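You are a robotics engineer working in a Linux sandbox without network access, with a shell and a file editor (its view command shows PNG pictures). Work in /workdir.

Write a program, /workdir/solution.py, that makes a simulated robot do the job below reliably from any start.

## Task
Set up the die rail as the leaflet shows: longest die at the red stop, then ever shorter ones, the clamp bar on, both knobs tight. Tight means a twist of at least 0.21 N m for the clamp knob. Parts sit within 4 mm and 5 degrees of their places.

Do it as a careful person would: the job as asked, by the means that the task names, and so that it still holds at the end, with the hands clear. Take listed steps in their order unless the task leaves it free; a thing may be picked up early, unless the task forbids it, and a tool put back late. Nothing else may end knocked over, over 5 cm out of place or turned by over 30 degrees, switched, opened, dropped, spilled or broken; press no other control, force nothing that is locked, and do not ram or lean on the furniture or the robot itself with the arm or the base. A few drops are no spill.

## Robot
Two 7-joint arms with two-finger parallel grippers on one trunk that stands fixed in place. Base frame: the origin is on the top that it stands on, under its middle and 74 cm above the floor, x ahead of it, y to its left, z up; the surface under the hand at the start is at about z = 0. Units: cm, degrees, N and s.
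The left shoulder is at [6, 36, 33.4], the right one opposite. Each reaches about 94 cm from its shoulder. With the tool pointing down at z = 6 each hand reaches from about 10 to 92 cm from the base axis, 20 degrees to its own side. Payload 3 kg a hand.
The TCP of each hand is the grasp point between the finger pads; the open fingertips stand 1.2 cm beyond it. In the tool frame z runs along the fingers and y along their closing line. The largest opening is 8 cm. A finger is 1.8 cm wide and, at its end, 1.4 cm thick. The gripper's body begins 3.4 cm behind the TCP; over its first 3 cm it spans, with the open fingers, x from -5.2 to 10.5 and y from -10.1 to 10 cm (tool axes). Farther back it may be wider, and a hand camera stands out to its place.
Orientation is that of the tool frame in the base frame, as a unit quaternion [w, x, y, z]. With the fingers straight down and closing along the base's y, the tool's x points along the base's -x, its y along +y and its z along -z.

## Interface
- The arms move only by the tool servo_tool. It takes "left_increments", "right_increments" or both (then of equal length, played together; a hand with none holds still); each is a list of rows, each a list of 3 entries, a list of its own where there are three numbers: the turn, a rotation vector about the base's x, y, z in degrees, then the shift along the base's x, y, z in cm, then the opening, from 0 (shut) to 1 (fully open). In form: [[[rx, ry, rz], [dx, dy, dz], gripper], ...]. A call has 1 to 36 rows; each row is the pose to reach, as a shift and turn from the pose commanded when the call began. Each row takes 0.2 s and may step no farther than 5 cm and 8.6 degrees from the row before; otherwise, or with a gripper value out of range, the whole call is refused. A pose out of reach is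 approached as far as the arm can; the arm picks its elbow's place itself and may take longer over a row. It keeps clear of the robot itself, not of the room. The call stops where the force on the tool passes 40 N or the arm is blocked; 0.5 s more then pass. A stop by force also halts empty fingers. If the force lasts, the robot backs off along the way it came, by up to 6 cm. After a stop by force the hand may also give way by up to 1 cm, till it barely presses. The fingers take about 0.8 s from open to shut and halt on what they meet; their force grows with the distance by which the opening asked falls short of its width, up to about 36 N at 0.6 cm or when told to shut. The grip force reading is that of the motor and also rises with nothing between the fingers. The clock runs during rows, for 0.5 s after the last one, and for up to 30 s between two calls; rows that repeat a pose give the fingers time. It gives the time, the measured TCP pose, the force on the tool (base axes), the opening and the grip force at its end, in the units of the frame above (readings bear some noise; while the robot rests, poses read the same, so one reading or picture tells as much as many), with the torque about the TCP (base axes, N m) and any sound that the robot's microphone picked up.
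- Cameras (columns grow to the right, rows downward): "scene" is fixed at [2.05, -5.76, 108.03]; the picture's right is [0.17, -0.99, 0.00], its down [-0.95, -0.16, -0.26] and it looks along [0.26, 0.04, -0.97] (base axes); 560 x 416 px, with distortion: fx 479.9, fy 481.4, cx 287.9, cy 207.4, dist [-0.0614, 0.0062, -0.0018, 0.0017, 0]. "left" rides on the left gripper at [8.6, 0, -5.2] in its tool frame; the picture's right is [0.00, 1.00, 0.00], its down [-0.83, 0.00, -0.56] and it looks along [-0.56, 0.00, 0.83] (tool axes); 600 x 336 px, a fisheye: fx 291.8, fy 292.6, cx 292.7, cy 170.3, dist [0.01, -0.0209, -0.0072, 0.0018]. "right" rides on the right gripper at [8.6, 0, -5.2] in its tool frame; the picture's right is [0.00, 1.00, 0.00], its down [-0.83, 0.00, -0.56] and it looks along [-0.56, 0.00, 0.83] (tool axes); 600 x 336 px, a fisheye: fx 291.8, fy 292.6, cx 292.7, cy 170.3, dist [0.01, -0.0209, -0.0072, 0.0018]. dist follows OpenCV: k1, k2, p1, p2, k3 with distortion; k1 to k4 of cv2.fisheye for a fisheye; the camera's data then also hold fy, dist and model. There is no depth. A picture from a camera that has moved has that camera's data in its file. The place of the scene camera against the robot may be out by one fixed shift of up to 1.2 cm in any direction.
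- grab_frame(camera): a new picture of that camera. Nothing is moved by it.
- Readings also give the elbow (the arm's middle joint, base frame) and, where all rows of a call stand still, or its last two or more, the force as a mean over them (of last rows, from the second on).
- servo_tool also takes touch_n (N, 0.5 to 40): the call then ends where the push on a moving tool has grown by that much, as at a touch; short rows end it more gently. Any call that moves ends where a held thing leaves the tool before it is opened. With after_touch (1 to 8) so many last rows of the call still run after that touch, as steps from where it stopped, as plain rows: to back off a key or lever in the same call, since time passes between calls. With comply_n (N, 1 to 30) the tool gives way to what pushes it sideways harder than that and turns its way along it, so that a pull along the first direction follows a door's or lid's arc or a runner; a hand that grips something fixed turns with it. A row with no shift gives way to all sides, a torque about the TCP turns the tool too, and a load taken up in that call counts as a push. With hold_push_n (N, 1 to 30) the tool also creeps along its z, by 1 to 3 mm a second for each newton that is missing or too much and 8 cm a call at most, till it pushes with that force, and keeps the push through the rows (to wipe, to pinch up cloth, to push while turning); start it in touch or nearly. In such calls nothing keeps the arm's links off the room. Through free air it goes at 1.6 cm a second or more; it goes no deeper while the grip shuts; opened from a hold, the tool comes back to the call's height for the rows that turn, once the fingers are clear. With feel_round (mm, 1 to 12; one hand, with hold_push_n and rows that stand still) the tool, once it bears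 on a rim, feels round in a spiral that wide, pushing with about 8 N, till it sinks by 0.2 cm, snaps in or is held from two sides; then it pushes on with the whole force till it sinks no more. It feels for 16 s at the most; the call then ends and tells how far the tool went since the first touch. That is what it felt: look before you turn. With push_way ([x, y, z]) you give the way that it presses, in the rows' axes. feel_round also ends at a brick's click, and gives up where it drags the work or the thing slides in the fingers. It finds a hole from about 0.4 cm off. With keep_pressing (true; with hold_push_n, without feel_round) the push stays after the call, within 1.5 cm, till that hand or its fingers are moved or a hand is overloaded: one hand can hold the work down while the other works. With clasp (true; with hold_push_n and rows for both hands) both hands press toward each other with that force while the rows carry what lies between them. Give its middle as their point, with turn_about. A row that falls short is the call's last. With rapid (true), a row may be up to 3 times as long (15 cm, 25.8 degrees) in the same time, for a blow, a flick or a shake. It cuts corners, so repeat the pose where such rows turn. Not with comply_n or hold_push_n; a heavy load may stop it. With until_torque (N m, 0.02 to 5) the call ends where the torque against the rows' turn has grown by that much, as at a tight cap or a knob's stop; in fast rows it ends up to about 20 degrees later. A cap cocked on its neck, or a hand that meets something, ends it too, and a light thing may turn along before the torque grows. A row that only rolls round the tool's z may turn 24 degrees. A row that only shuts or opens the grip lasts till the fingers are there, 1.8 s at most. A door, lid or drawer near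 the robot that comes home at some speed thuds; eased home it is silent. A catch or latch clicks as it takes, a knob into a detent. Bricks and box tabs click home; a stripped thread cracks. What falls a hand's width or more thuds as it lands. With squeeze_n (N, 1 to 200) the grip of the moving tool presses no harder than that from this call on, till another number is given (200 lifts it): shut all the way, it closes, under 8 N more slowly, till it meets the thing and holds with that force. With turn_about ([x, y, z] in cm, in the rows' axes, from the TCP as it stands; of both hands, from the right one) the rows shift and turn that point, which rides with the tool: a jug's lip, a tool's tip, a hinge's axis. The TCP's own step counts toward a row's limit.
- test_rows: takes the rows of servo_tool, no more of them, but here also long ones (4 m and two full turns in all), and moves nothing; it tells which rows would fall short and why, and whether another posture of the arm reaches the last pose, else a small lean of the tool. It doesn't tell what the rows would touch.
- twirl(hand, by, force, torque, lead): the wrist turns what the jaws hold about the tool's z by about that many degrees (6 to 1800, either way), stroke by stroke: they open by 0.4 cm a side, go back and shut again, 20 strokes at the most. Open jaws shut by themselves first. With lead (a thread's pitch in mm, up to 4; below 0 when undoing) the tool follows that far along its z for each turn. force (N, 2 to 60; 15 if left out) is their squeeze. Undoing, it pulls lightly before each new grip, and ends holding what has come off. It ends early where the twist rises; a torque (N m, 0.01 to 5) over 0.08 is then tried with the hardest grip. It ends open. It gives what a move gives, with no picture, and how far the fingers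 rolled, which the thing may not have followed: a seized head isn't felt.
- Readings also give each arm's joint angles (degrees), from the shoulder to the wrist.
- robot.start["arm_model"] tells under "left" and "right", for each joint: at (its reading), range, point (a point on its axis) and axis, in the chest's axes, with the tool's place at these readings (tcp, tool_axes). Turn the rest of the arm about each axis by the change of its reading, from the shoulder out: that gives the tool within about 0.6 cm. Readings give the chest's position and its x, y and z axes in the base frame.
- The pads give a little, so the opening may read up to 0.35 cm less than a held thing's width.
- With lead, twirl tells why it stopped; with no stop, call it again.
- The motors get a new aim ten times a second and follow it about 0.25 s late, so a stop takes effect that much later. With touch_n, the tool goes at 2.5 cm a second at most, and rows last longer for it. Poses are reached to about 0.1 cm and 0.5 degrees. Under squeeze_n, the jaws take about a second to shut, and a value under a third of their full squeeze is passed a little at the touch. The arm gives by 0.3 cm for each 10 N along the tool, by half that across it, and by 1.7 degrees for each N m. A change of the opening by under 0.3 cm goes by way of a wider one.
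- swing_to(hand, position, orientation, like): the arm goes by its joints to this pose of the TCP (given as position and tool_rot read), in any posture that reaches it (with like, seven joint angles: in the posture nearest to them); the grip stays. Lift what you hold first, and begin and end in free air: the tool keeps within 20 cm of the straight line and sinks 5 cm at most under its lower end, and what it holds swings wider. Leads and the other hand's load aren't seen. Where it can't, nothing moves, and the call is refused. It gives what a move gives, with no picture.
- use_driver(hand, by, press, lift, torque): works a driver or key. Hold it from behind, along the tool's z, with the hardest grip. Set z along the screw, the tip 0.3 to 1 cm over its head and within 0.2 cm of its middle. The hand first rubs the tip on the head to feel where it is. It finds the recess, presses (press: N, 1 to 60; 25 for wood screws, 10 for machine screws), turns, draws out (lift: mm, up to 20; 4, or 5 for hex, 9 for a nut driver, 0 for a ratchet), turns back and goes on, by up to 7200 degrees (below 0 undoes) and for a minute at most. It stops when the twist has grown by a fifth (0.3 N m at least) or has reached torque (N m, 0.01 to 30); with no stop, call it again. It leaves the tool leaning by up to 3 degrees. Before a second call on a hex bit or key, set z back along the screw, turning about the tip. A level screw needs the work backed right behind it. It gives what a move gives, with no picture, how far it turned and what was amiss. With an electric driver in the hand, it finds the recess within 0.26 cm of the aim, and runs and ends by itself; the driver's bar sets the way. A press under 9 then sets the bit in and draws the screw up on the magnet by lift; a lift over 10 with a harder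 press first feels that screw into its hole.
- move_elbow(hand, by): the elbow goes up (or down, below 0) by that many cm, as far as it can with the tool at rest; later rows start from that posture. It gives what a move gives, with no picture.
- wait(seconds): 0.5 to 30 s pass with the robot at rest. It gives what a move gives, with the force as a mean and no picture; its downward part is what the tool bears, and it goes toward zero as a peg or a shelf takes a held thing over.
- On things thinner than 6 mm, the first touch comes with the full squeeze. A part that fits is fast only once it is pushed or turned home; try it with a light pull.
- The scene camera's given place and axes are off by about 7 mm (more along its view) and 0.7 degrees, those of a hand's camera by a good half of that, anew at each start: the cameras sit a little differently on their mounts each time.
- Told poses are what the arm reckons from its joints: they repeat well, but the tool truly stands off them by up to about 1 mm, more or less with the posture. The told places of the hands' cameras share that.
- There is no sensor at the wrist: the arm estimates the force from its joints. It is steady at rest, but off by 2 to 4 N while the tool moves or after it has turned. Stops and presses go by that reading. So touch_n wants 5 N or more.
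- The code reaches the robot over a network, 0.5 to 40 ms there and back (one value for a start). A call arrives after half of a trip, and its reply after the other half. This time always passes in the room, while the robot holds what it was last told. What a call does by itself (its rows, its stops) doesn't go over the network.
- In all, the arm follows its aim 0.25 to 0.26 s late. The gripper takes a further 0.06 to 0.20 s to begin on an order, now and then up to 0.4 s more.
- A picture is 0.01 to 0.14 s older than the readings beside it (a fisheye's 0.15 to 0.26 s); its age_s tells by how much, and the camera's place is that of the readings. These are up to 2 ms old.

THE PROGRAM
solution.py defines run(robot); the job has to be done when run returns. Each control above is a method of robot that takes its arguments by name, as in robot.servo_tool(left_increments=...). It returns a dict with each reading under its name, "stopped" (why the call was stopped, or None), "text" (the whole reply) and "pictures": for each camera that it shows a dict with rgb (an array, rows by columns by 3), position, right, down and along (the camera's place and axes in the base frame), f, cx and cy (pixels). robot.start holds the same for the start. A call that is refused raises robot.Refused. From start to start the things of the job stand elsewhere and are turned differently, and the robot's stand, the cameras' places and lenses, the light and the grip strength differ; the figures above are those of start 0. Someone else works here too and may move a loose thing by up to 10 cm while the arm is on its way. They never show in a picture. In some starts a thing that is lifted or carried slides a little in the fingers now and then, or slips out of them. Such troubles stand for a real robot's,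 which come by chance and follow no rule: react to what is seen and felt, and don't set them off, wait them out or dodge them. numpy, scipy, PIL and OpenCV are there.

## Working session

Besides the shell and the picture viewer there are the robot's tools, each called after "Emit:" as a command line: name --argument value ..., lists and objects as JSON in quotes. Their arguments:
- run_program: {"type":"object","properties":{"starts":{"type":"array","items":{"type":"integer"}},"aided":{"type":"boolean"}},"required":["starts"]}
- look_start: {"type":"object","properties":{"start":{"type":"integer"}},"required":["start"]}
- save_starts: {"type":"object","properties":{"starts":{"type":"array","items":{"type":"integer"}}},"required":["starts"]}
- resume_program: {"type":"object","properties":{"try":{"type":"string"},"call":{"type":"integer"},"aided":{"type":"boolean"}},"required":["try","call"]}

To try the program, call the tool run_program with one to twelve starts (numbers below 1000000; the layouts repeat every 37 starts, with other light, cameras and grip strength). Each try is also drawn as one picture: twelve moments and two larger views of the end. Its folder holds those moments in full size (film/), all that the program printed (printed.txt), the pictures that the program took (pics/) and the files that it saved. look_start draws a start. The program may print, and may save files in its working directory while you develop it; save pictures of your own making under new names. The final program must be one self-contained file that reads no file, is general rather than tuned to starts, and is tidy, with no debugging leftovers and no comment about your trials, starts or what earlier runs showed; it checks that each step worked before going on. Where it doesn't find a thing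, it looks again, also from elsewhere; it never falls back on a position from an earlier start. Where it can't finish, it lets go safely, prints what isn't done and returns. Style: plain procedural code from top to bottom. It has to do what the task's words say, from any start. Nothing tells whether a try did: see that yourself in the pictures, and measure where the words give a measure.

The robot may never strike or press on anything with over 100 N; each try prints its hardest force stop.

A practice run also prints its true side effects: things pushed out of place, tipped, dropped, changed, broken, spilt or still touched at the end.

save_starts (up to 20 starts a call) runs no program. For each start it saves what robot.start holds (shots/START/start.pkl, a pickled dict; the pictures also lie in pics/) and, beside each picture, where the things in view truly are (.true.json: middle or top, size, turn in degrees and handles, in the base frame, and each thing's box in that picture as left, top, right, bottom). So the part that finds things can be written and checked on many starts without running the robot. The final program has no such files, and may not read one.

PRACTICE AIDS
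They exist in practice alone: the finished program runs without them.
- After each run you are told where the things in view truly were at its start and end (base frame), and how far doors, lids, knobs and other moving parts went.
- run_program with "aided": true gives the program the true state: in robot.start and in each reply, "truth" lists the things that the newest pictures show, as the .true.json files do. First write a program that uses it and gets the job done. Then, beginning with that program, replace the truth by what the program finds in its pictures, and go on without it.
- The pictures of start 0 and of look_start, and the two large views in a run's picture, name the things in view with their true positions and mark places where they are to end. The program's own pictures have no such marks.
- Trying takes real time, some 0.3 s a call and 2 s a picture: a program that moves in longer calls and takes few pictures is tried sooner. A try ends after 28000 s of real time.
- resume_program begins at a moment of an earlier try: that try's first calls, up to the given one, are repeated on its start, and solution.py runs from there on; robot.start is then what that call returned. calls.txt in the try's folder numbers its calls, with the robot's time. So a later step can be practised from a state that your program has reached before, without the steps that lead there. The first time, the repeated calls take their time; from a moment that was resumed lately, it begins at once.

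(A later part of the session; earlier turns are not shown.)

```bash
cd /workdir; cat > dev/lib0.py <<'E'
import numpy as np, pickle, time
from scipy.spatial.transform import Rotation as Rot
DOWN=np.diag([-1.,1,-1])
def rz(a): return Rot.from_euler('z',a,degrees=True).as_matrix()
def ry(a): return Rot.from_euler('y',a,degrees=True).as_matrix()
def rx(a): return Rot.from_euler('x',a,degrees=True).as_matrix()
def qm(q): return Rot.from_quat([q[1],q[2],q[3],q[0]]).as_matrix()
class S: pass
def init(robot):
    S.robot=robot; S.last=robot.start; S.grip={'left':1.,'right':1.}; S.n=0
def pose(h): return np.array(S.last[h+'_position']),qm(S.last[h+'_tool_rot'])
def move(h,p,R,g=None,step=4.,astep=7.,**kw):
    if g is not None: S.grip[h]=g
    p=np.array(p,float)
    while True:
        p0,R0=pose(h)
        d=p-p0; rv=Rot.from_matrix(R@R0.T).as_rotvec(degrees=True)
        n=max(1,int(np.ceil(max(np.linalg.norm(d)/step,np.linalg.norm(rv)/astep))))
        rows=[[list(rv*i/n),list(d*i/n),S.grip[h]] for i in range(1,min(n,35)+1)]
        if n<=35: rows.append(rows[-1])
        t=time.time()
        S.last=S.robot.servo_tool(**{h+'_increments':rows},**kw)
        print(h,'->',np.round(p,2),'at',S.last[h+'_position'],S.last['stopped'],'F',S.last[h+'_force'],'w',S.last[h+'_gripper_width'],'J',S.last[h+'_joint angles'],list(S.last.get('pictures',{})),round(time.time()-t,2))
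        if n<=35 or S.last['stopped']: return S.last
def snap(c,tag=''):
    t=time.time()
    r=S.robot.grab_frame(camera=c)
    pic=r['pictures'][c]
    pickle.dump(dict(pic=pic,last={k:v for k,v in S.last.items() if k not in('pictures',)},r={k:v for k,v in r.items() if k!='pictures'}),open(f'snap{S.n:03d}_{c}{tag}.pkl','wb'))
    S.n+=1
    return pic
CAM=np.array([8.6,0,-5.2]); ALONG=np.array([-.56,0,.83]); ALONG/=np.linalg.norm(ALONG)
def look(h,target,dist,R):
    c=np.array(target)-dist*(R@ALONG)
    move(h,c-R@CAM,R); return snap(h)
E
cat dev/lib0.py > solution.py; cat >> solution.py <<'E'
def run(robot):
    init(robot)
    print(robot.start.keys())
    move('right',[45,-45,35],DOWN)
    print(S.last['text'])
    move('left',[38,15,30],DOWN)
    R=ry(-30)@DOWN
    for y,z in ((17,19),(6,19),(-6,19),(17,8),(6,8),(-6,8)):
        x=52+z*.37
        look('left',[x,y,z],17,R)
    move('left',[40,5,25],DOWN)
    for y in (16,8,-8,-16):
        look('left',[34,y,3],17,DOWN)
    for y in (16,-16):
        look('left',[34,y,3],15,ry(34)@DOWN)
    look('left',[34,14,3],17,rz(-90)@DOWN)
    look('left',[34,-14,3],17,rz(-90)@DOWN)
    move('left',[35,25,22],DOWN)
    look('left',[23.1,32.1,2.6],19,DOWN)
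    look('left',[23.1,32.1,2.6],19,rz(-62)@DOWN)
    look('left',[21.2,44.7,2],14,ry(34)@DOWN)
    look('left',[35,25,2],17,rz(90)@DOWN)
    move('left',[35,25,25],DOWN)
    look('left',[45,7.1,1],19,ry(15)@DOWN)
E
```

```text
(no output)
```

Emit:
run_program --starts '[0]' --aided true

```text
start 0: the program ran to its end; ended at 45 s after 43 calls; force stops 0; side effects: none; picture: runs/004_start0/film.png
truly, at the start (base frame, cm): seventy millimetre die middle [23.1, 32.1, 2.6], turned 118.0 degrees; fifty millimetre die middle [18.6, -34.5, 2.6], turned -110.0 degrees; forty millimetre die middle [26.9, 19.9, 2.6], turned 116.0 degrees; thirty millimetre die middle [27.3, -43.4, 2.6], turned -31.0 degrees; twenty five millimetre die middle [26.3, -21.9, 1.3], turned 157.0 degrees; twenty millimetre die middle [21.2, 44.7, 1.0], turned 1.0 degrees; fifteen millimetre die middle [48.7, -36.1, 2.6], turned -167.0 degrees; clamp bar middle [15.1, -2.4, 0.5], turned 83.0 degrees; clamp knob middle [45.0, 7.1, 1.2], turned -91.0 degrees; clamp knob middle [46.1, -11.9, 1.2], turned 72.0 degrees; die leaflet middle [61.3, 5.6, 13.3], turned -94.0 degrees; die holder middle [35.0, 33.5, 1.1], turned -90.0 degrees; die holder middle [35.0, -33.5, 1.1], turned -90.0 degrees
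truly, at the end (base frame, cm): seventy millimetre die middle [23.1, 32.1, 2.6], turned 118.0 degrees; fifty millimetre die middle [18.6, -34.5, 2.6], turned -110.0 degrees; forty millimetre die middle [26.9, 19.9, 2.6], turned 116.0 degrees; thirty millimetre die middle [27.3, -43.4, 2.6], turned -31.0 degrees; twenty five millimetre die middle [26.3, -21.9, 1.3], turned 157.0 degrees; fifteen millimetre die middle [48.7, -36.1, 2.6], turned -167.0 degrees; clamp bar middle [15.1, -2.4, 0.5], turned 83.0 degrees; clamp knob middle [45.0, 7.1, 1.2], turned -91.0 degrees; clamp knob middle [46.1, -11.9, 1.2], turned 72.0 degrees; die leaflet middle [61.3, 5.6, 13.3], turned -94.0 degrees; die holder middle [35.0, 33.5, 1.1], turned -90.0 degrees; die holder middle [35.0, -33.5, 1.1], turned -90.0 degrees
.73  6.   15.25] at [49.7, 5.98, 15.35] None F [-1.6, 0.9, -1.0] w 8.01 J [-4.8, 13.8, 37.2, 137.5, -80.4, 23.1, 103.4] [] 0.76
left -> [49.73 -6.   15.25] at [49.71, -5.95, 15.17] None F [-0.3, 0.8, -0.3] w 8.01 J [7.3, 26.2, 39.5, 122.5, -75.5, 36.4, 104.3] [] 0.78
left -> [40.  5. 25.] at [40.03, 4.95, 25.06] None F [-0.2, 0.1, -2.0] w 8.01 J [-15.8, -15.8, 57.9, 141.0, 17.6, 48.8, 29.4] [] 1.13
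left -> [33.09 16.   11.89] at [33.0, 16.02, 11.87] None F [-2.2, 0.1, 0.9] w 8.01 J [-11.0, -11.8, 54.5, 166.8, 26.1, 22.1, 18.7] [] 1.1
left -> [33.09  8.   11.89] at [33.24, 8.05, 11.93] None F [-2.7, 3.0, 0.1] w 8.01 J [-20.2, -0.8, 66.3, 158.0, 2.5, 22.6, 43.9] [] 0.76
left -> [33.09 -8.   11.89] at [32.97, -8.06, 11.78] None F [-3.4, 3.2, 0.2] w 8.01 J [7.4, 24.7, 49.0, 132.6, -33.3, 35.2, 81.4] [] 1.11
left -> [ 33.09 -16.    11.89] at [33.13, -15.96, 11.89] None F [-0.6, 1.6, 1.2] w 8.01 J [19.0, 33.7, 44.3, 117.7, -35.1, 42.4, 85.7] [] 0.63
left -> [38.22 16.    8.88] at [38.15, 16.03, 8.9] None F [-4.0, 2.0, -1.5] w 8.01 J [-36.7, 31.7, 59.4, 138.1, -14.6, 58.4, 37.6] [] 1.54
left -> [ 38.22 -16.     8.88] at [38.23, -16.03, 8.87] None F [-2.9, 1.9, -0.9] w 8.01 J [10.3, 57.2, 50.6, 93.8, -15.7, 66.9, 61.8] [] 1.86
left -> [34.   14.91 11.89] at [34.06, 14.87, 11.93] None F [0.5, -4.1, 0.7] w 8.01 J [-68.9, 29.8, 93.2, 160.5, -57.7, 36.0, -13.1] [] 2.04
left -> [ 34.   -13.09  11.89] at [34.0, -13.1, 11.87] None F [0.3, -1.6, 0.9] w 8.01 J [1.4, 42.2, 60.5, 120.5, -51.2, 48.6, 3.7] [] 1.34
left -> [35. 25. 22.] at [35.0, 25.02, 22.04] None F [-4.2, -0.2, 0.1] w 8.01 J [-112.6, 50.0, 126.4, 165.9, -45.7, 58.7, 54.0] [] 1.67
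left -> [21.07 32.1  13.15] at [31.05, 27.06, 19.46] None F [-0.3, -0.2, -1.1] w 8.01 J [-117.3, 59.4, 123.0, 173.9, -54.3, 62.6, 56.7] [] 0.59
left -> [22.15 33.89 13.15] at [31.05, 27.06, 19.45] None F [-1.0, 0.3, -1.1] w 8.01 J [-116.4, 60.2, 122.2, 173.7, -55.1, 63.7, 57.4] [] 0.55
left -> [25.42 44.7   6.88] at [30.93, 27.34, 19.26] None F [-1.4, -0.4, 0.5] w 8.01 J [-116.9, 60.5, 121.6, 173.9, -55.2, 63.9, 56.3] [] 0.56
left -> [35.   24.09 10.89] at [35.0, 24.08, 10.89] None F [-2.8, 4.6, 0.5] w 8.01 J [-142.5, 8.9, 162.1, 171.3, -9.3, 17.7, 118.7] [] 1.75
left -> [35. 25. 25.] at [34.94, 24.99, 25.0] None F [-0.3, 0.7, -1.5] w 8.01 J [-119.8, 48.4, 137.3, 164.7, -35.6, 60.2, 48.4] [] 1.67
left -> [45.77  7.1  11.72] at [45.79, 7.14, 11.71] None F [-4.0, 2.3, 0.5] w 8.01 J [-94.3, -27.7, 127.7, 127.6, 37.5, 55.0, 6.8] [] 2.19
```

```bash
cd /workdir; ls runs/004_start0 runs/004_start0/pics; head -40 runs/004_start0/printed.txt; python3 -c "
import cv2,numpy as np,glob
fs=sorted(glob.glob('runs/004_start0/pics/*_left.png'))[1:7]
ims=[cv2.resize(cv2.imread(f)[::-1,::-1],None,fx=1.6,fy=1.6,interpolation=cv2.INTER_CUBIC) for f in fs]
cv2.imwrite('dev/v.png',np.vstack([np.hstack(ims[i*2:i*2+2]) for i in range(3)]))
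"
```

```text
runs/004_start0:
calls.txt
film
film.png
pics
printed.txt
snap000_left.pkl
snap001_left.pkl
snap002_left.pkl
snap003_left.pkl
snap004_left.pkl
snap005_left.pkl
snap006_left.pkl
snap007_left.pkl
snap008_left.pkl
snap009_left.pkl
snap010_left.pkl
snap011_left.pkl
snap012_left.pkl
snap013_left.pkl
snap014_left.pkl
snap015_left.pkl
snap016_left.pkl
snap017_left.pkl
snap018_left.pkl
solution.py

runs/004_start0/pics:
000_left.json
000_left.png
000_right.json
000_right.png
000_scene.json
000_scene.png
004_left.json
004_left.png
007_left.json
007_left.png
009_left.json
009_left.png
011_left.json
011_left.png
013_left.json
013_left.png
016_left.json
016_left.png
019_left.json
019_left.png
021_left.json
021_left.png
024_left.json
024_left.png
026_left.json
026_left.png
028_left.json
028_left.png
031_left.json
031_left.png
033_left.json
033_left.png
036_left.json
036_left.png
039_left.json
039_left.png
041_left.json
041_left.png
044_left.json
044_left.png
046_left.json
046_left.png
050_left.json
050_left.png
dict_keys(['stopped', 'text', 'time_s', 'left_position', 'left_tool_rot', 'left_force', 'left_moment', 'left_gripper_width', 'left_finger_force', 'left_joint angles', 'left_elbow', 'right_position', 'right_tool_rot', 'right_force', 'right_moment', 'right_gripper_width', 'right_finger_force', 'right_joint angles', 'right_elbow', 'chest position', 'chest axes', 'truth', 'pictures', 'arm_model'])
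right -> [ 45. -45.  35.] at [45.0, -45.06, 34.96] None F [-0.8, 1.8, 0.7] w 8.01 J [-4.0, -26.9, -8.3, 143.0, -4.1, 63.8, -9.6] [] 1.42
time_s: 1.9
left_position: [47.29, 20.57, 34.77]
left_tool_rot: [0.0, -0.001, 1.0, 0.0]
left_force: [-0.4, -0.2, 0.3]
left_moment: [-0.05, -0.03, -0.15]
left_gripper_width: 8.01
left_finger_force: 0.0
left_joint angles: [8.3, -19.6, 11.3, 136.8, 4.2, 62.5, 17.1]
left_elbow: [2.79, 34.79, 65.91]
right_position: [45.0, -45.06, 34.96]
right_tool_rot: [-0.001, -0.001, 1.0, 0.001]
right_force: [-0.8, 1.8, 0.7]
right_moment: [-0.24, 0.0, -0.07]
right_gripper_width: 8.01
right_finger_force: 0.0
right_joint angles: [-4.0, -26.9, -8.3, 143.0, -4.1, 63.8, -9.6]
right_elbow: [-1.09, -36.69, 65.3]
right joints allow a turn about the tool's z of: [180.0, -250.0]
chest position: [-0.01, -0.01, 33.4]
chest axes: [[1.0, -0.0002, 0.0], [0.0002, 1.0, 0.0], [0.0, 0.0, 1.0]]
left -> [38. 15. 30.] at [37.99, 15.04, 30.02] None F [-0.9, 0.1, 2.6] w 8.01 J [14.8, -28.4, 18.0, 150.8, 10.0, 56.8, 25.2] [] 0.85
left -> [53.8  17.   26.25] at [53.78, 16.96, 26.28] None F [-0.3, -0.6, 1.6] w 8.01 J [-10.1, -8.8, 30.6, 148.4, -28.4, 12.6, 47.3] [] 1.12
left -> [53.8   6.   26.25] at [53.83, 6.0, 26.26] None F [-0.4, 1.3, -0.2] w 8.01 J [-9.2, 1.0, 41.3, 135.8, -44.0, 23.2, 70.0] [] 1.03
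left -> [53.8  -6.   26.25] at [53.79, -6.0, 26.22] None F [2.5, 1.3, -0.1] w 8.01 J [3.3, 16.7, 42.7, 117.9, -54.3, 39.4, 82.7] [] 0.93
left -> [49.73 17.   15.25] at [49.76, 16.97, 15.19] None F [-0.4, 2.0, 2.3] w 8.01 J [-9.6, 6.4, 26.3, 145.5, -93.5, 10.5, 107.0] [] 1.53
left -> [49.73  6.   15.25] at [49.7, 5.98, 15.35] None F [-1.6, 0.9, -1.0] w 8.01 J [-4.8, 13.8, 37.2, 137.5, -80.4, 23.1, 103.4] [] 0.76
left -> [49.73 -6.   15.25] at [49.71, -5.95, 15.17] None F [-0.3, 0.8, -0.3] w 8.01 J [7.3, 26.2, 39.5, 122.5, -75.5, 36.4, 104.3] [] 0.78
left -> [40.  5. 25.] at [40.03, 4.95, 25.06] None F [-0.2, 0.1, -2.0] w 8.01 J [-15.8, -15.8, 57.9, 141.0, 17.6, 48.8, 29.4] [] 1.13
left -> [33.09 16.   11.89] at [33.0, 16.02, 11.87] None F [-2.2, 0.1, 0.9] w 8.01 J [-11.0, -11.8, 54.5, 166.8, 26.1, 22.1, 18.7] [] 1.1
left -> [33.09  8.   11.89] at [33.24, 8.05, 11.93] None F [-2.7, 3.0, 0.1] w 8.01 J [-20.2, -0.8, 66.3, 158.0, 2.5, 22.6, 43.9] [] 0.76
left -> [33.09 -8.   11.89] at [32.97, -8.06, 11.78] None F [-3.4, 3.2, 0.2] w 8.01 J [7.4, 24.7, 49.0, 132.6, -33.3, 35.2, 81.4] [] 1.11
left -> [ 33.09 -16.    11.89] at [33.13, -15.96, 11.89] None F [-0.6, 1.6, 1.2] w 8.01 J [19.0, 33.7, 44.3, 117.7, -35.1, 42.4, 85.7] [] 0.63
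left -> [38.22 16.    8.88] at [38.15, 16.03, 8.9] None F [-4.0, 2.0, -1.5] w 8.01 J [-36.7, 31.7, 59.4, 138.1, -14.6, 58.4, 37.6] [] 1.54
left -> [ 38.22 -16.     8.88] at [38.23, -16.03, 8.87] None F [-2.9, 1.9, -0.9] w 8.01 J [10.3, 57.2, 50.6, 93.8, -15.7, 66.9, 61.8] [] 1.86
left -> [34.   14.91 11.89] at [34.06, 14.87, 11.93] None F [0.5, -4.1, 0.7] w 8.01 J [-68.9, 29.8, 93.2, 160.5, -57.7, 36.0, -13.1] [] 2.04
left -> [ 34.   -13.09  11.89] at [34.0, -13.1, 11.87] None F [0.3, -1.6, 0.9] w 8.01 J [1.4, 42.2, 60.5, 120.5, -51.2, 48.6, 3.7] [] 1.34
left -> [35. 25. 22.] at [35.0, 25.02, 22.04] None F [-4.2, -0.2, 0.1] w 8.01 J [-112.6, 50.0, 126.4, 165.9, -45.7, 58.7, 54.0] [] 1.67
left -> [21.07 32.1  13.15] at [31.05, 27.06, 19.46] None F [-0.3, -0.2, -1.1] w 8.01 J [-117.3, 59.4, 123.0, 173.9, -54.3, 62.6, 56.7] [] 0.59
```

View /workdir/runs/004_start0/film.png

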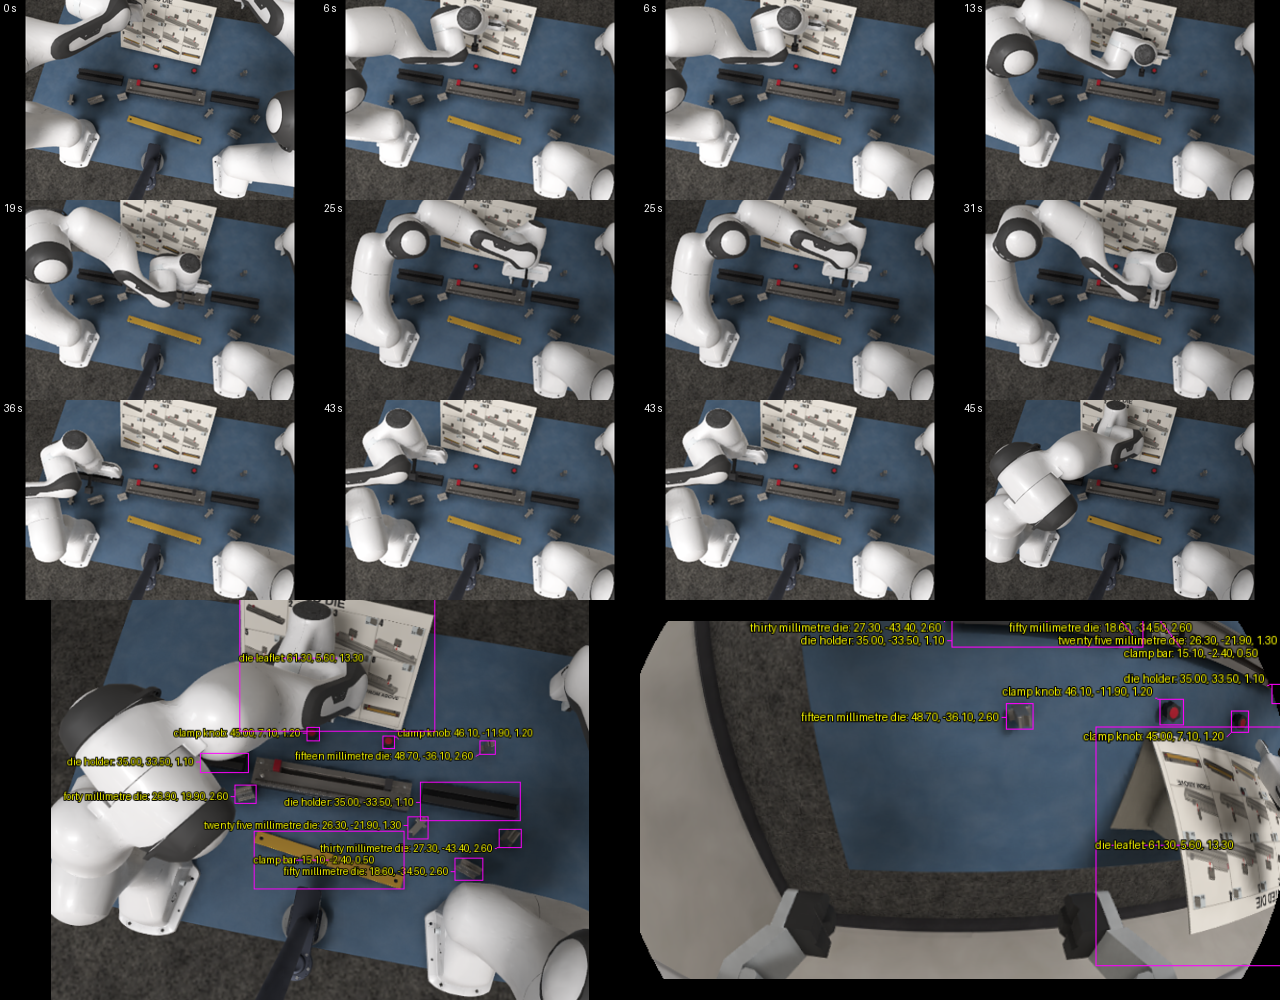

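View /workdir/dev/v.png

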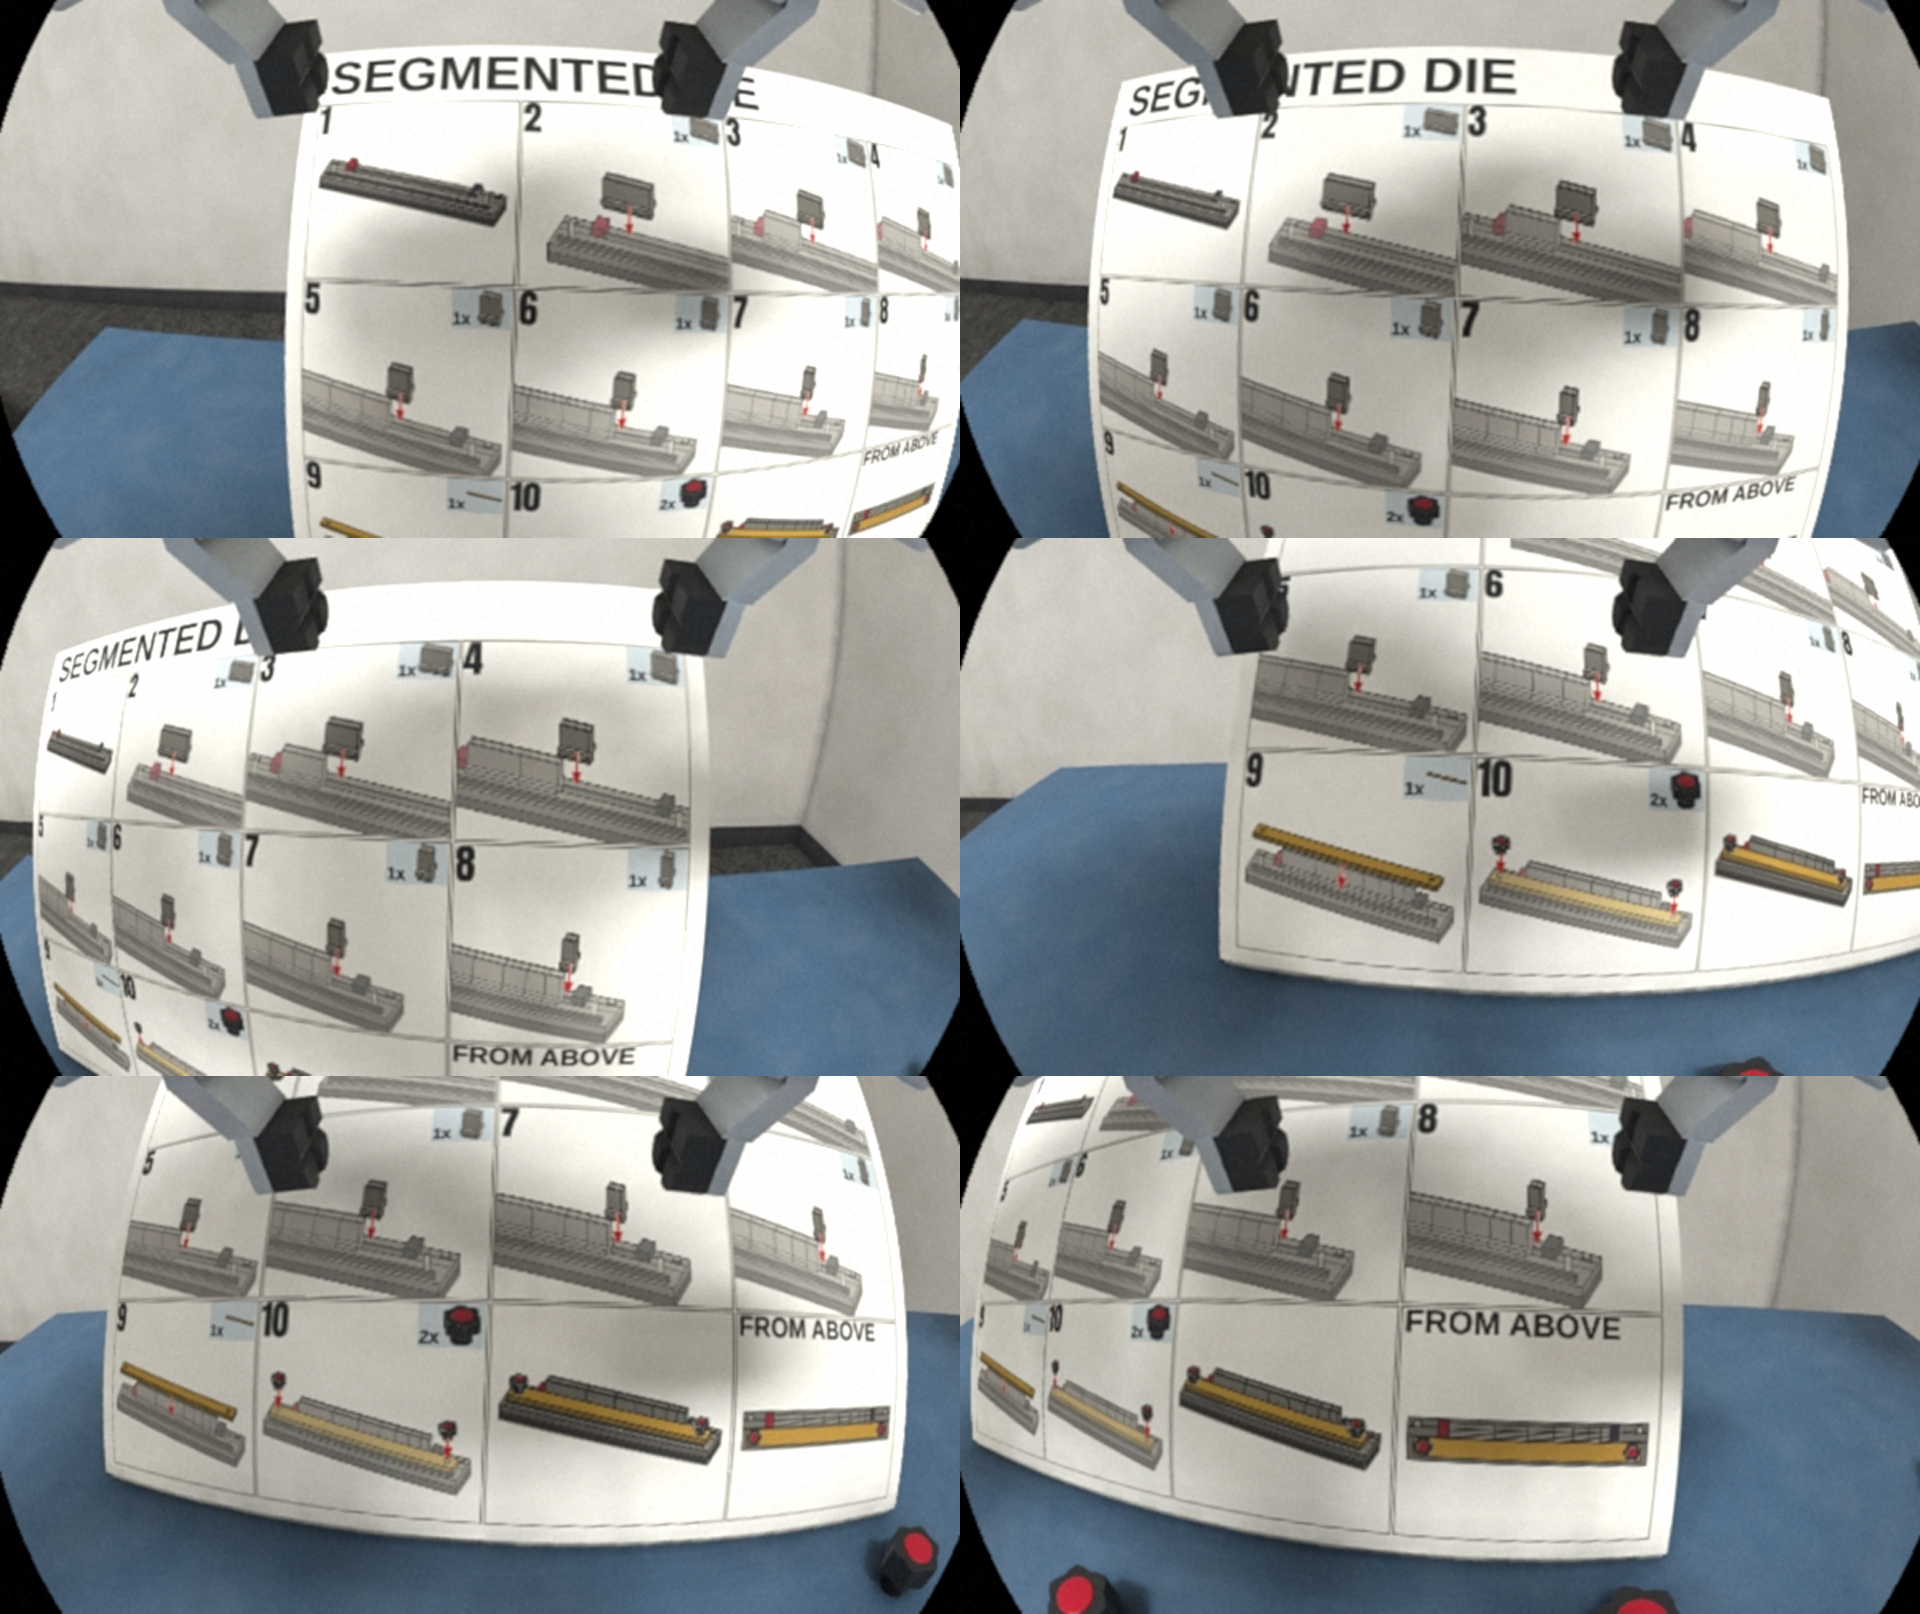

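```bash
cd /workdir; python3 -c "
import cv2,numpy as np,glob
fs=sorted(glob.glob('runs/004_start0/pics/*_left.png'))
ims=[cv2.resize(cv2.imread(f)[::-1,::-1],None,fx=1.6,fy=1.6,interpolation=cv2.INTER_CUBIC) for f in fs]
a=[ims[i] for i in (7,10,11,12,13,14,18,19)]
cv2.imwrite('dev/v.png',np.vstack([np.hstack(a[i*2:i*2+2]) for i in range(4)]))
"
```

```text
(no output)
```

View /workdir/dev/v.png

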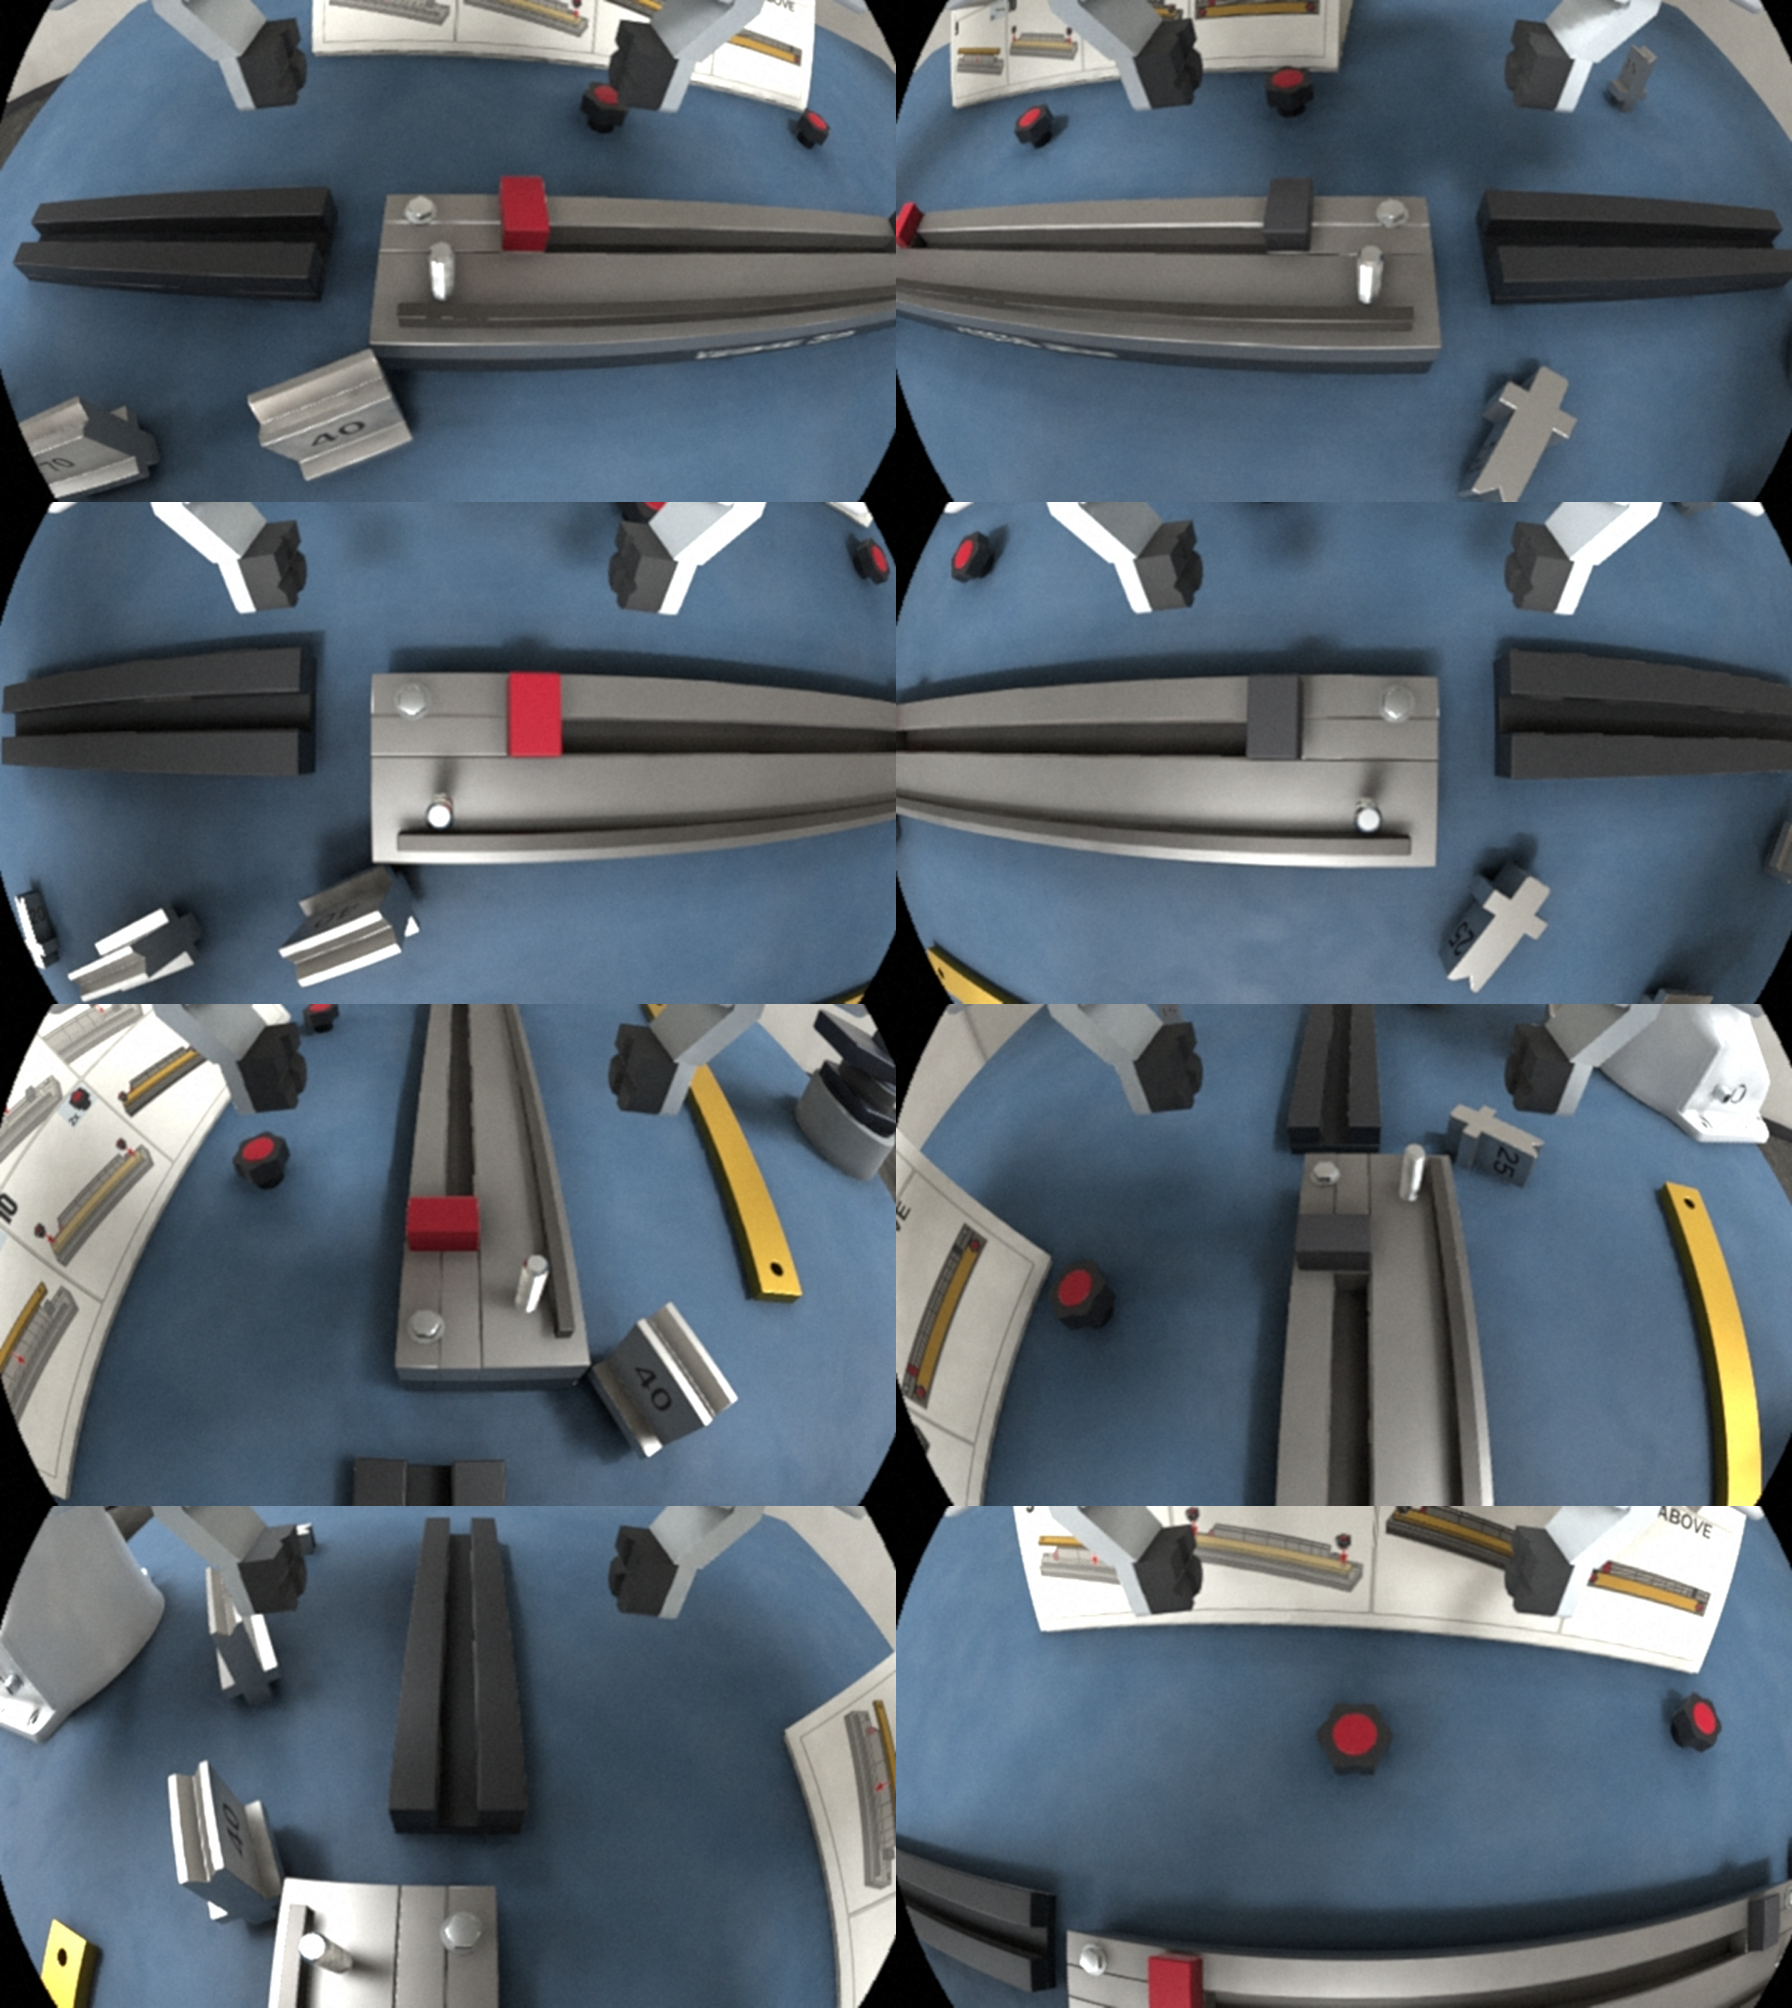

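```bash
cd /workdir; pip list 2>/dev/null | head -40; free -g; cat > dev/kin.py <<'E'
import numpy as np
from scipy.spatial.transform import Rotation as Rot
def RZ(a):
    a=np.radians(a); c,s=np.cos(a),np.sin(a); M=np.zeros(np.shape(a)+(3,3)); M[...,0,0]=M[...,1,1]=c; M[...,0,1]=-s; M[...,1,0]=s; M[...,2,2]=1; return M
def RX(a): return Rot.from_euler('x',a,degrees=True).as_matrix()
def RY(a): return Rot.from_euler('y',a,degrees=True).as_matrix()
TW=[RX(a) for a in (0,-90,90,90,-90,90,90)]
OFF=np.array([[0,0,0],[0,0,0],[0,-31.6,0],[8.25,0,0],[-8.25,38.4,0],[0,0,0],[8.8,0,0]])
SIGN={'left':np.array([-1,1,-1,-1,-1,-1,-1]),'right':np.array([1,1,1,-1,1,-1,1])}
ZERO=np.array([0,0,0,0,0,180,0])
SH={'left':np.array([6,36,33.4]),'right':np.array([6,-36,33.4])}
def frames(h,q):
    t=np.asarray(q)*SIGN[h]+ZERO
    R=np.broadcast_to(np.eye(3),t.shape[:-1]+(3,3)); p=np.broadcast_to(SH[h],t.shape[:-1]+(3,)); Rs=[];ps=[]
    for i in range(7):
        p=p+R@OFF[i]; R=R@TW[i]@RZ(t[...,i]); Rs.append(R); ps.append(p)
    R=R@RZ(180.); Rs.append(R); ps.append(p+R[...,2]*20.7)
    return np.stack(ps,-2),np.stack(Rs,-3)
if __name__=='__main__':
    import pickle,glob
    for s in range(0,37,3):
        d=pickle.load(open(f'/workdir/shots/{s}/start.pkl','rb'))
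        for h in('left','right'):
            p,R=frames(h,d['arm_model'][h]['at']); q=d[h+'_tool_rot']
            print(s,h,np.round(p[-1]-d[h+'_position'],2),np.round(Rot.from_matrix(R[-1].T@Rot.from_quat(q[1:]+q[:1]).as_matrix()).as_rotvec(degrees=True),2),d['arm_model'][h]['point'][0],d['chest position'],d['arm_model'][h]['range'][6],d[h+'_position'],np.round(d['pictures'][h]['f']),d['pictures'][h]['rgb'].shape)
        print('   scene',d['pictures']['scene']['position'],d['pictures']['scene']['f'],d['pictures']['scene']['model'])
E
python3 dev/kin.py
```

```text
               total        used        free      shared  buff/cache   available
Mem:               3           0           3           0           0           3
Swap:              0           0           0
0 left [-0.01 -0.03 -0.02] [ 0.02  0.01 -0.08] [6.0, 36.0, 0.0] [0.0, -0.01, 33.4] [-209.0, 119.0] [47.29, 20.58, 34.79] 292.0 (336, 600, 3)
0 right [-0.01 -0.03 -0.01] [ 0.   -0.01 -0.07] [6.0, -36.0, 0.0] [0.0, -0.01, 33.4] [-209.0, 119.0] [61.65, -29.43, 34.69] 292.0 (336, 600, 3)
   scene [  2.05  -5.76 108.03] 479.9 radial
3 left [ 0.01  0.   -0.01] [ 0.01 -0.01  0.02] [6.0, 36.0, 0.0] [0.0, 0.01, 33.4] [-209.0, 119.0] [59.41, 23.65, 35.25] 292.0 (336, 600, 3)
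3 right [ 0.03 -0.01  0.02] [-0.    0.02  0.01] [6.0, -36.0, 0.0] [0.0, 0.01, 33.4] [-209.0, 119.0] [57.68, -33.05, 27.42] 292.0 (336, 600, 3)
   scene [ -0.62 -17.78 106.14] 402.8 radial
6 left [ 0.01  0.03 -0.  ] [ 0.05 -0.01  0.03] [6.0, 36.0, 0.0] [-0.01, 0.01, 33.4] [-209.0, 119.0] [47.17, 24.43, 27.78] 292.0 (336, 600, 3)
6 right [-0.   -0.01 -0.  ] [0.   0.03 0.02] [6.0, -36.0, 0.0] [-0.01, 0.01, 33.4] [-209.0, 119.0] [58.99, -13.86, 34.43] 292.0 (336, 600, 3)
   scene [ 4.16 78.7  71.2 ] 442.4 radial
9 left [ 0.01  0.01 -0.  ] [-0.02  0.05  0.03] [6.0, 36.0, 0.0] [-0.02, -0.01, 33.4] [-209.0, 119.0] [56.79, 34.32, 35.08] 292.0 (336, 600, 3)
9 right [ 0.01 -0.01  0.01] [-0.03 -0.05  0.  ] [6.0, -36.0, 0.0] [-0.02, -0.01, 33.4] [-209.0, 119.0] [60.81, -24.06, 29.82] 292.0 (336, 600, 3)
   scene [  6.8    0.85 109.32] 479.9 radial
12 left [ 0.01 -0.   -0.01] [-0.    0.03  0.01] [6.0, 36.0, 0.0] [-0.02, 0.01, 33.41] [-209.0, 119.0] [63.62, 27.85, 29.69] 292.0 (336, 600, 3)
12 right [-0.01 -0.    0.01] [-0.03 -0.01  0.04] [6.0, -36.0, 0.0] [-0.02, 0.01, 33.41] [-209.0, 119.0] [51.28, -20.54, 29.29] 292.0 (336, 600, 3)
   scene [  4.58   5.21 104.88] 420.5 radial
15 left [ 0.01 -0.03  0.01] [-0.05  0.06 -0.03] [6.0, 36.0, 0.0] [0.02, 0.0, 33.4] [-209.0, 119.0] [59.46, 13.91, 28.6] 292.0 (336, 600, 3)
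15 right [ 0.01 -0.01  0.  ] [ 0.   -0.01  0.01] [6.0, -36.0, 0.0] [0.02, 0.0, 33.4] [-209.0, 119.0] [45.09, -29.5, 31.02] 292.0 (336, 600, 3)
   scene [24.12 91.19 50.21] 422.9 radial
18 left [-0.   -0.01  0.01] [0.   0.01 0.01] [6.0, 36.0, 0.0] [0.02, 0.0, 33.39] [-209.0, 119.0] [48.71, 24.76, 26.15] 292.0 (336, 600, 3)
18 right [0.01 0.01 0.  ] [0.   0.02 0.04] [6.0, -36.0, 0.0] [0.02, 0.0, 33.39] [-209.0, 119.0] [66.9, -17.31, 27.69] 292.0 (336, 600, 3)
   scene [  0.75   5.34 112.65] 443.4 radial
21 left [-0.    0.02 -0.01] [ 0.   -0.02 -0.05] [6.0, 36.0, 0.0] [0.0, -0.0, 33.4] [-209.0, 119.0] [51.13, 32.18, 33.04] 292.0 (336, 600, 3)
21 right [-0.01  0.01  0.01] [0.02 0.05 0.04] [6.0, -36.0, 0.0] [0.0, -0.0, 33.4] [-209.0, 119.0] [61.8, -22.43, 35.29] 292.0 (336, 600, 3)
   scene [10.53 89.34 53.59] 424.3 radial
24 left [ 0.   -0.   -0.01] [-0.05  0.03 -0.04] [6.0, 36.0, 0.0] [0.0, 0.0, 33.41] [-209.0, 119.0] [51.96, 22.07, 31.59] 292.0 (336, 600, 3)
24 right [ 0.01  0.01 -0.02] [0.01 0.01 0.02] [6.0, -36.0, 0.0] [0.0, 0.0, 33.41] [-209.0, 119.0] [55.96, -23.54, 26.53] 292.0 (336, 600, 3)
   scene [  8.36   5.51 107.07] 520.9 radial
27 left [ 0.01 -0.02  0.01] [-0.01  0.01 -0.06] [6.0, 36.0, 0.0] [0.01, 0.02, 33.4] [-209.0, 119.0] [61.03, 16.4, 35.11] 292.0 (336, 600, 3)
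27 right [-0.02 -0.03 -0.01] [ 0.04 -0.02 -0.01] [6.0, -36.0, 0.0] [0.01, 0.02, 33.4] [-209.0, 119.0] [49.61, -31.01, 32.91] 292.0 (336, 600, 3)
   scene [10.53 69.33 67.55] 407.3 radial
30 left [-0.02  0.   -0.  ] [-0.01 -0.01 -0.01] [6.0, 36.0, 0.0] [-0.01, 0.01, 33.41] [-209.0, 119.0] [48.59, 34.49, 30.34] 292.0 (336, 600, 3)
30 right [ 0.01 -0.   -0.  ] [ 0.03  0.01 -0.03] [6.0, -36.0, 0.0] [-0.01, 0.01, 33.41] [-209.0, 119.0] [62.82, -7.14, 31.1] 292.0 (336, 600, 3)
   scene [  6.49   2.49 111.4 ] 495.8 radial
33 left [ 0.01 -0.01 -0.  ] [ 0.   -0.02  0.01] [6.0, 36.0, 0.0] [-0.01, 0.01, 33.38] [-209.0, 119.0] [56.25, 23.88, 28.62] 292.0 (336, 600, 3)
33 right [-0.01 -0.02 -0.  ] [0.01 0.   0.  ] [6.0, -36.0, 0.0] [-0.01, 0.01, 33.38] [-209.0, 119.0] [54.93, -26.62, 36.08] 292.0 (336, 600, 3)
   scene [ -8.83  -1.75 106.27] 458.7 radial
36 left [-0.01 -0.    0.01] [0.   0.04 0.01] [6.0, 36.0, 0.0] [-0.0, -0.01, 33.4] [-209.0, 119.0] [59.81, 29.17, 27.2] 292.0 (336, 600, 3)
36 right [ 0.01 -0.01  0.  ] [ 0.06  0.02 -0.04] [6.0, -36.0, 0.0] [-0.0, -0.01, 33.4] [-209.0, 119.0] [69.44, -36.04, 27.22] 292.0 (336, 600, 3)
   scene [  3.23   3.29 107.26] 360.2 radial
```

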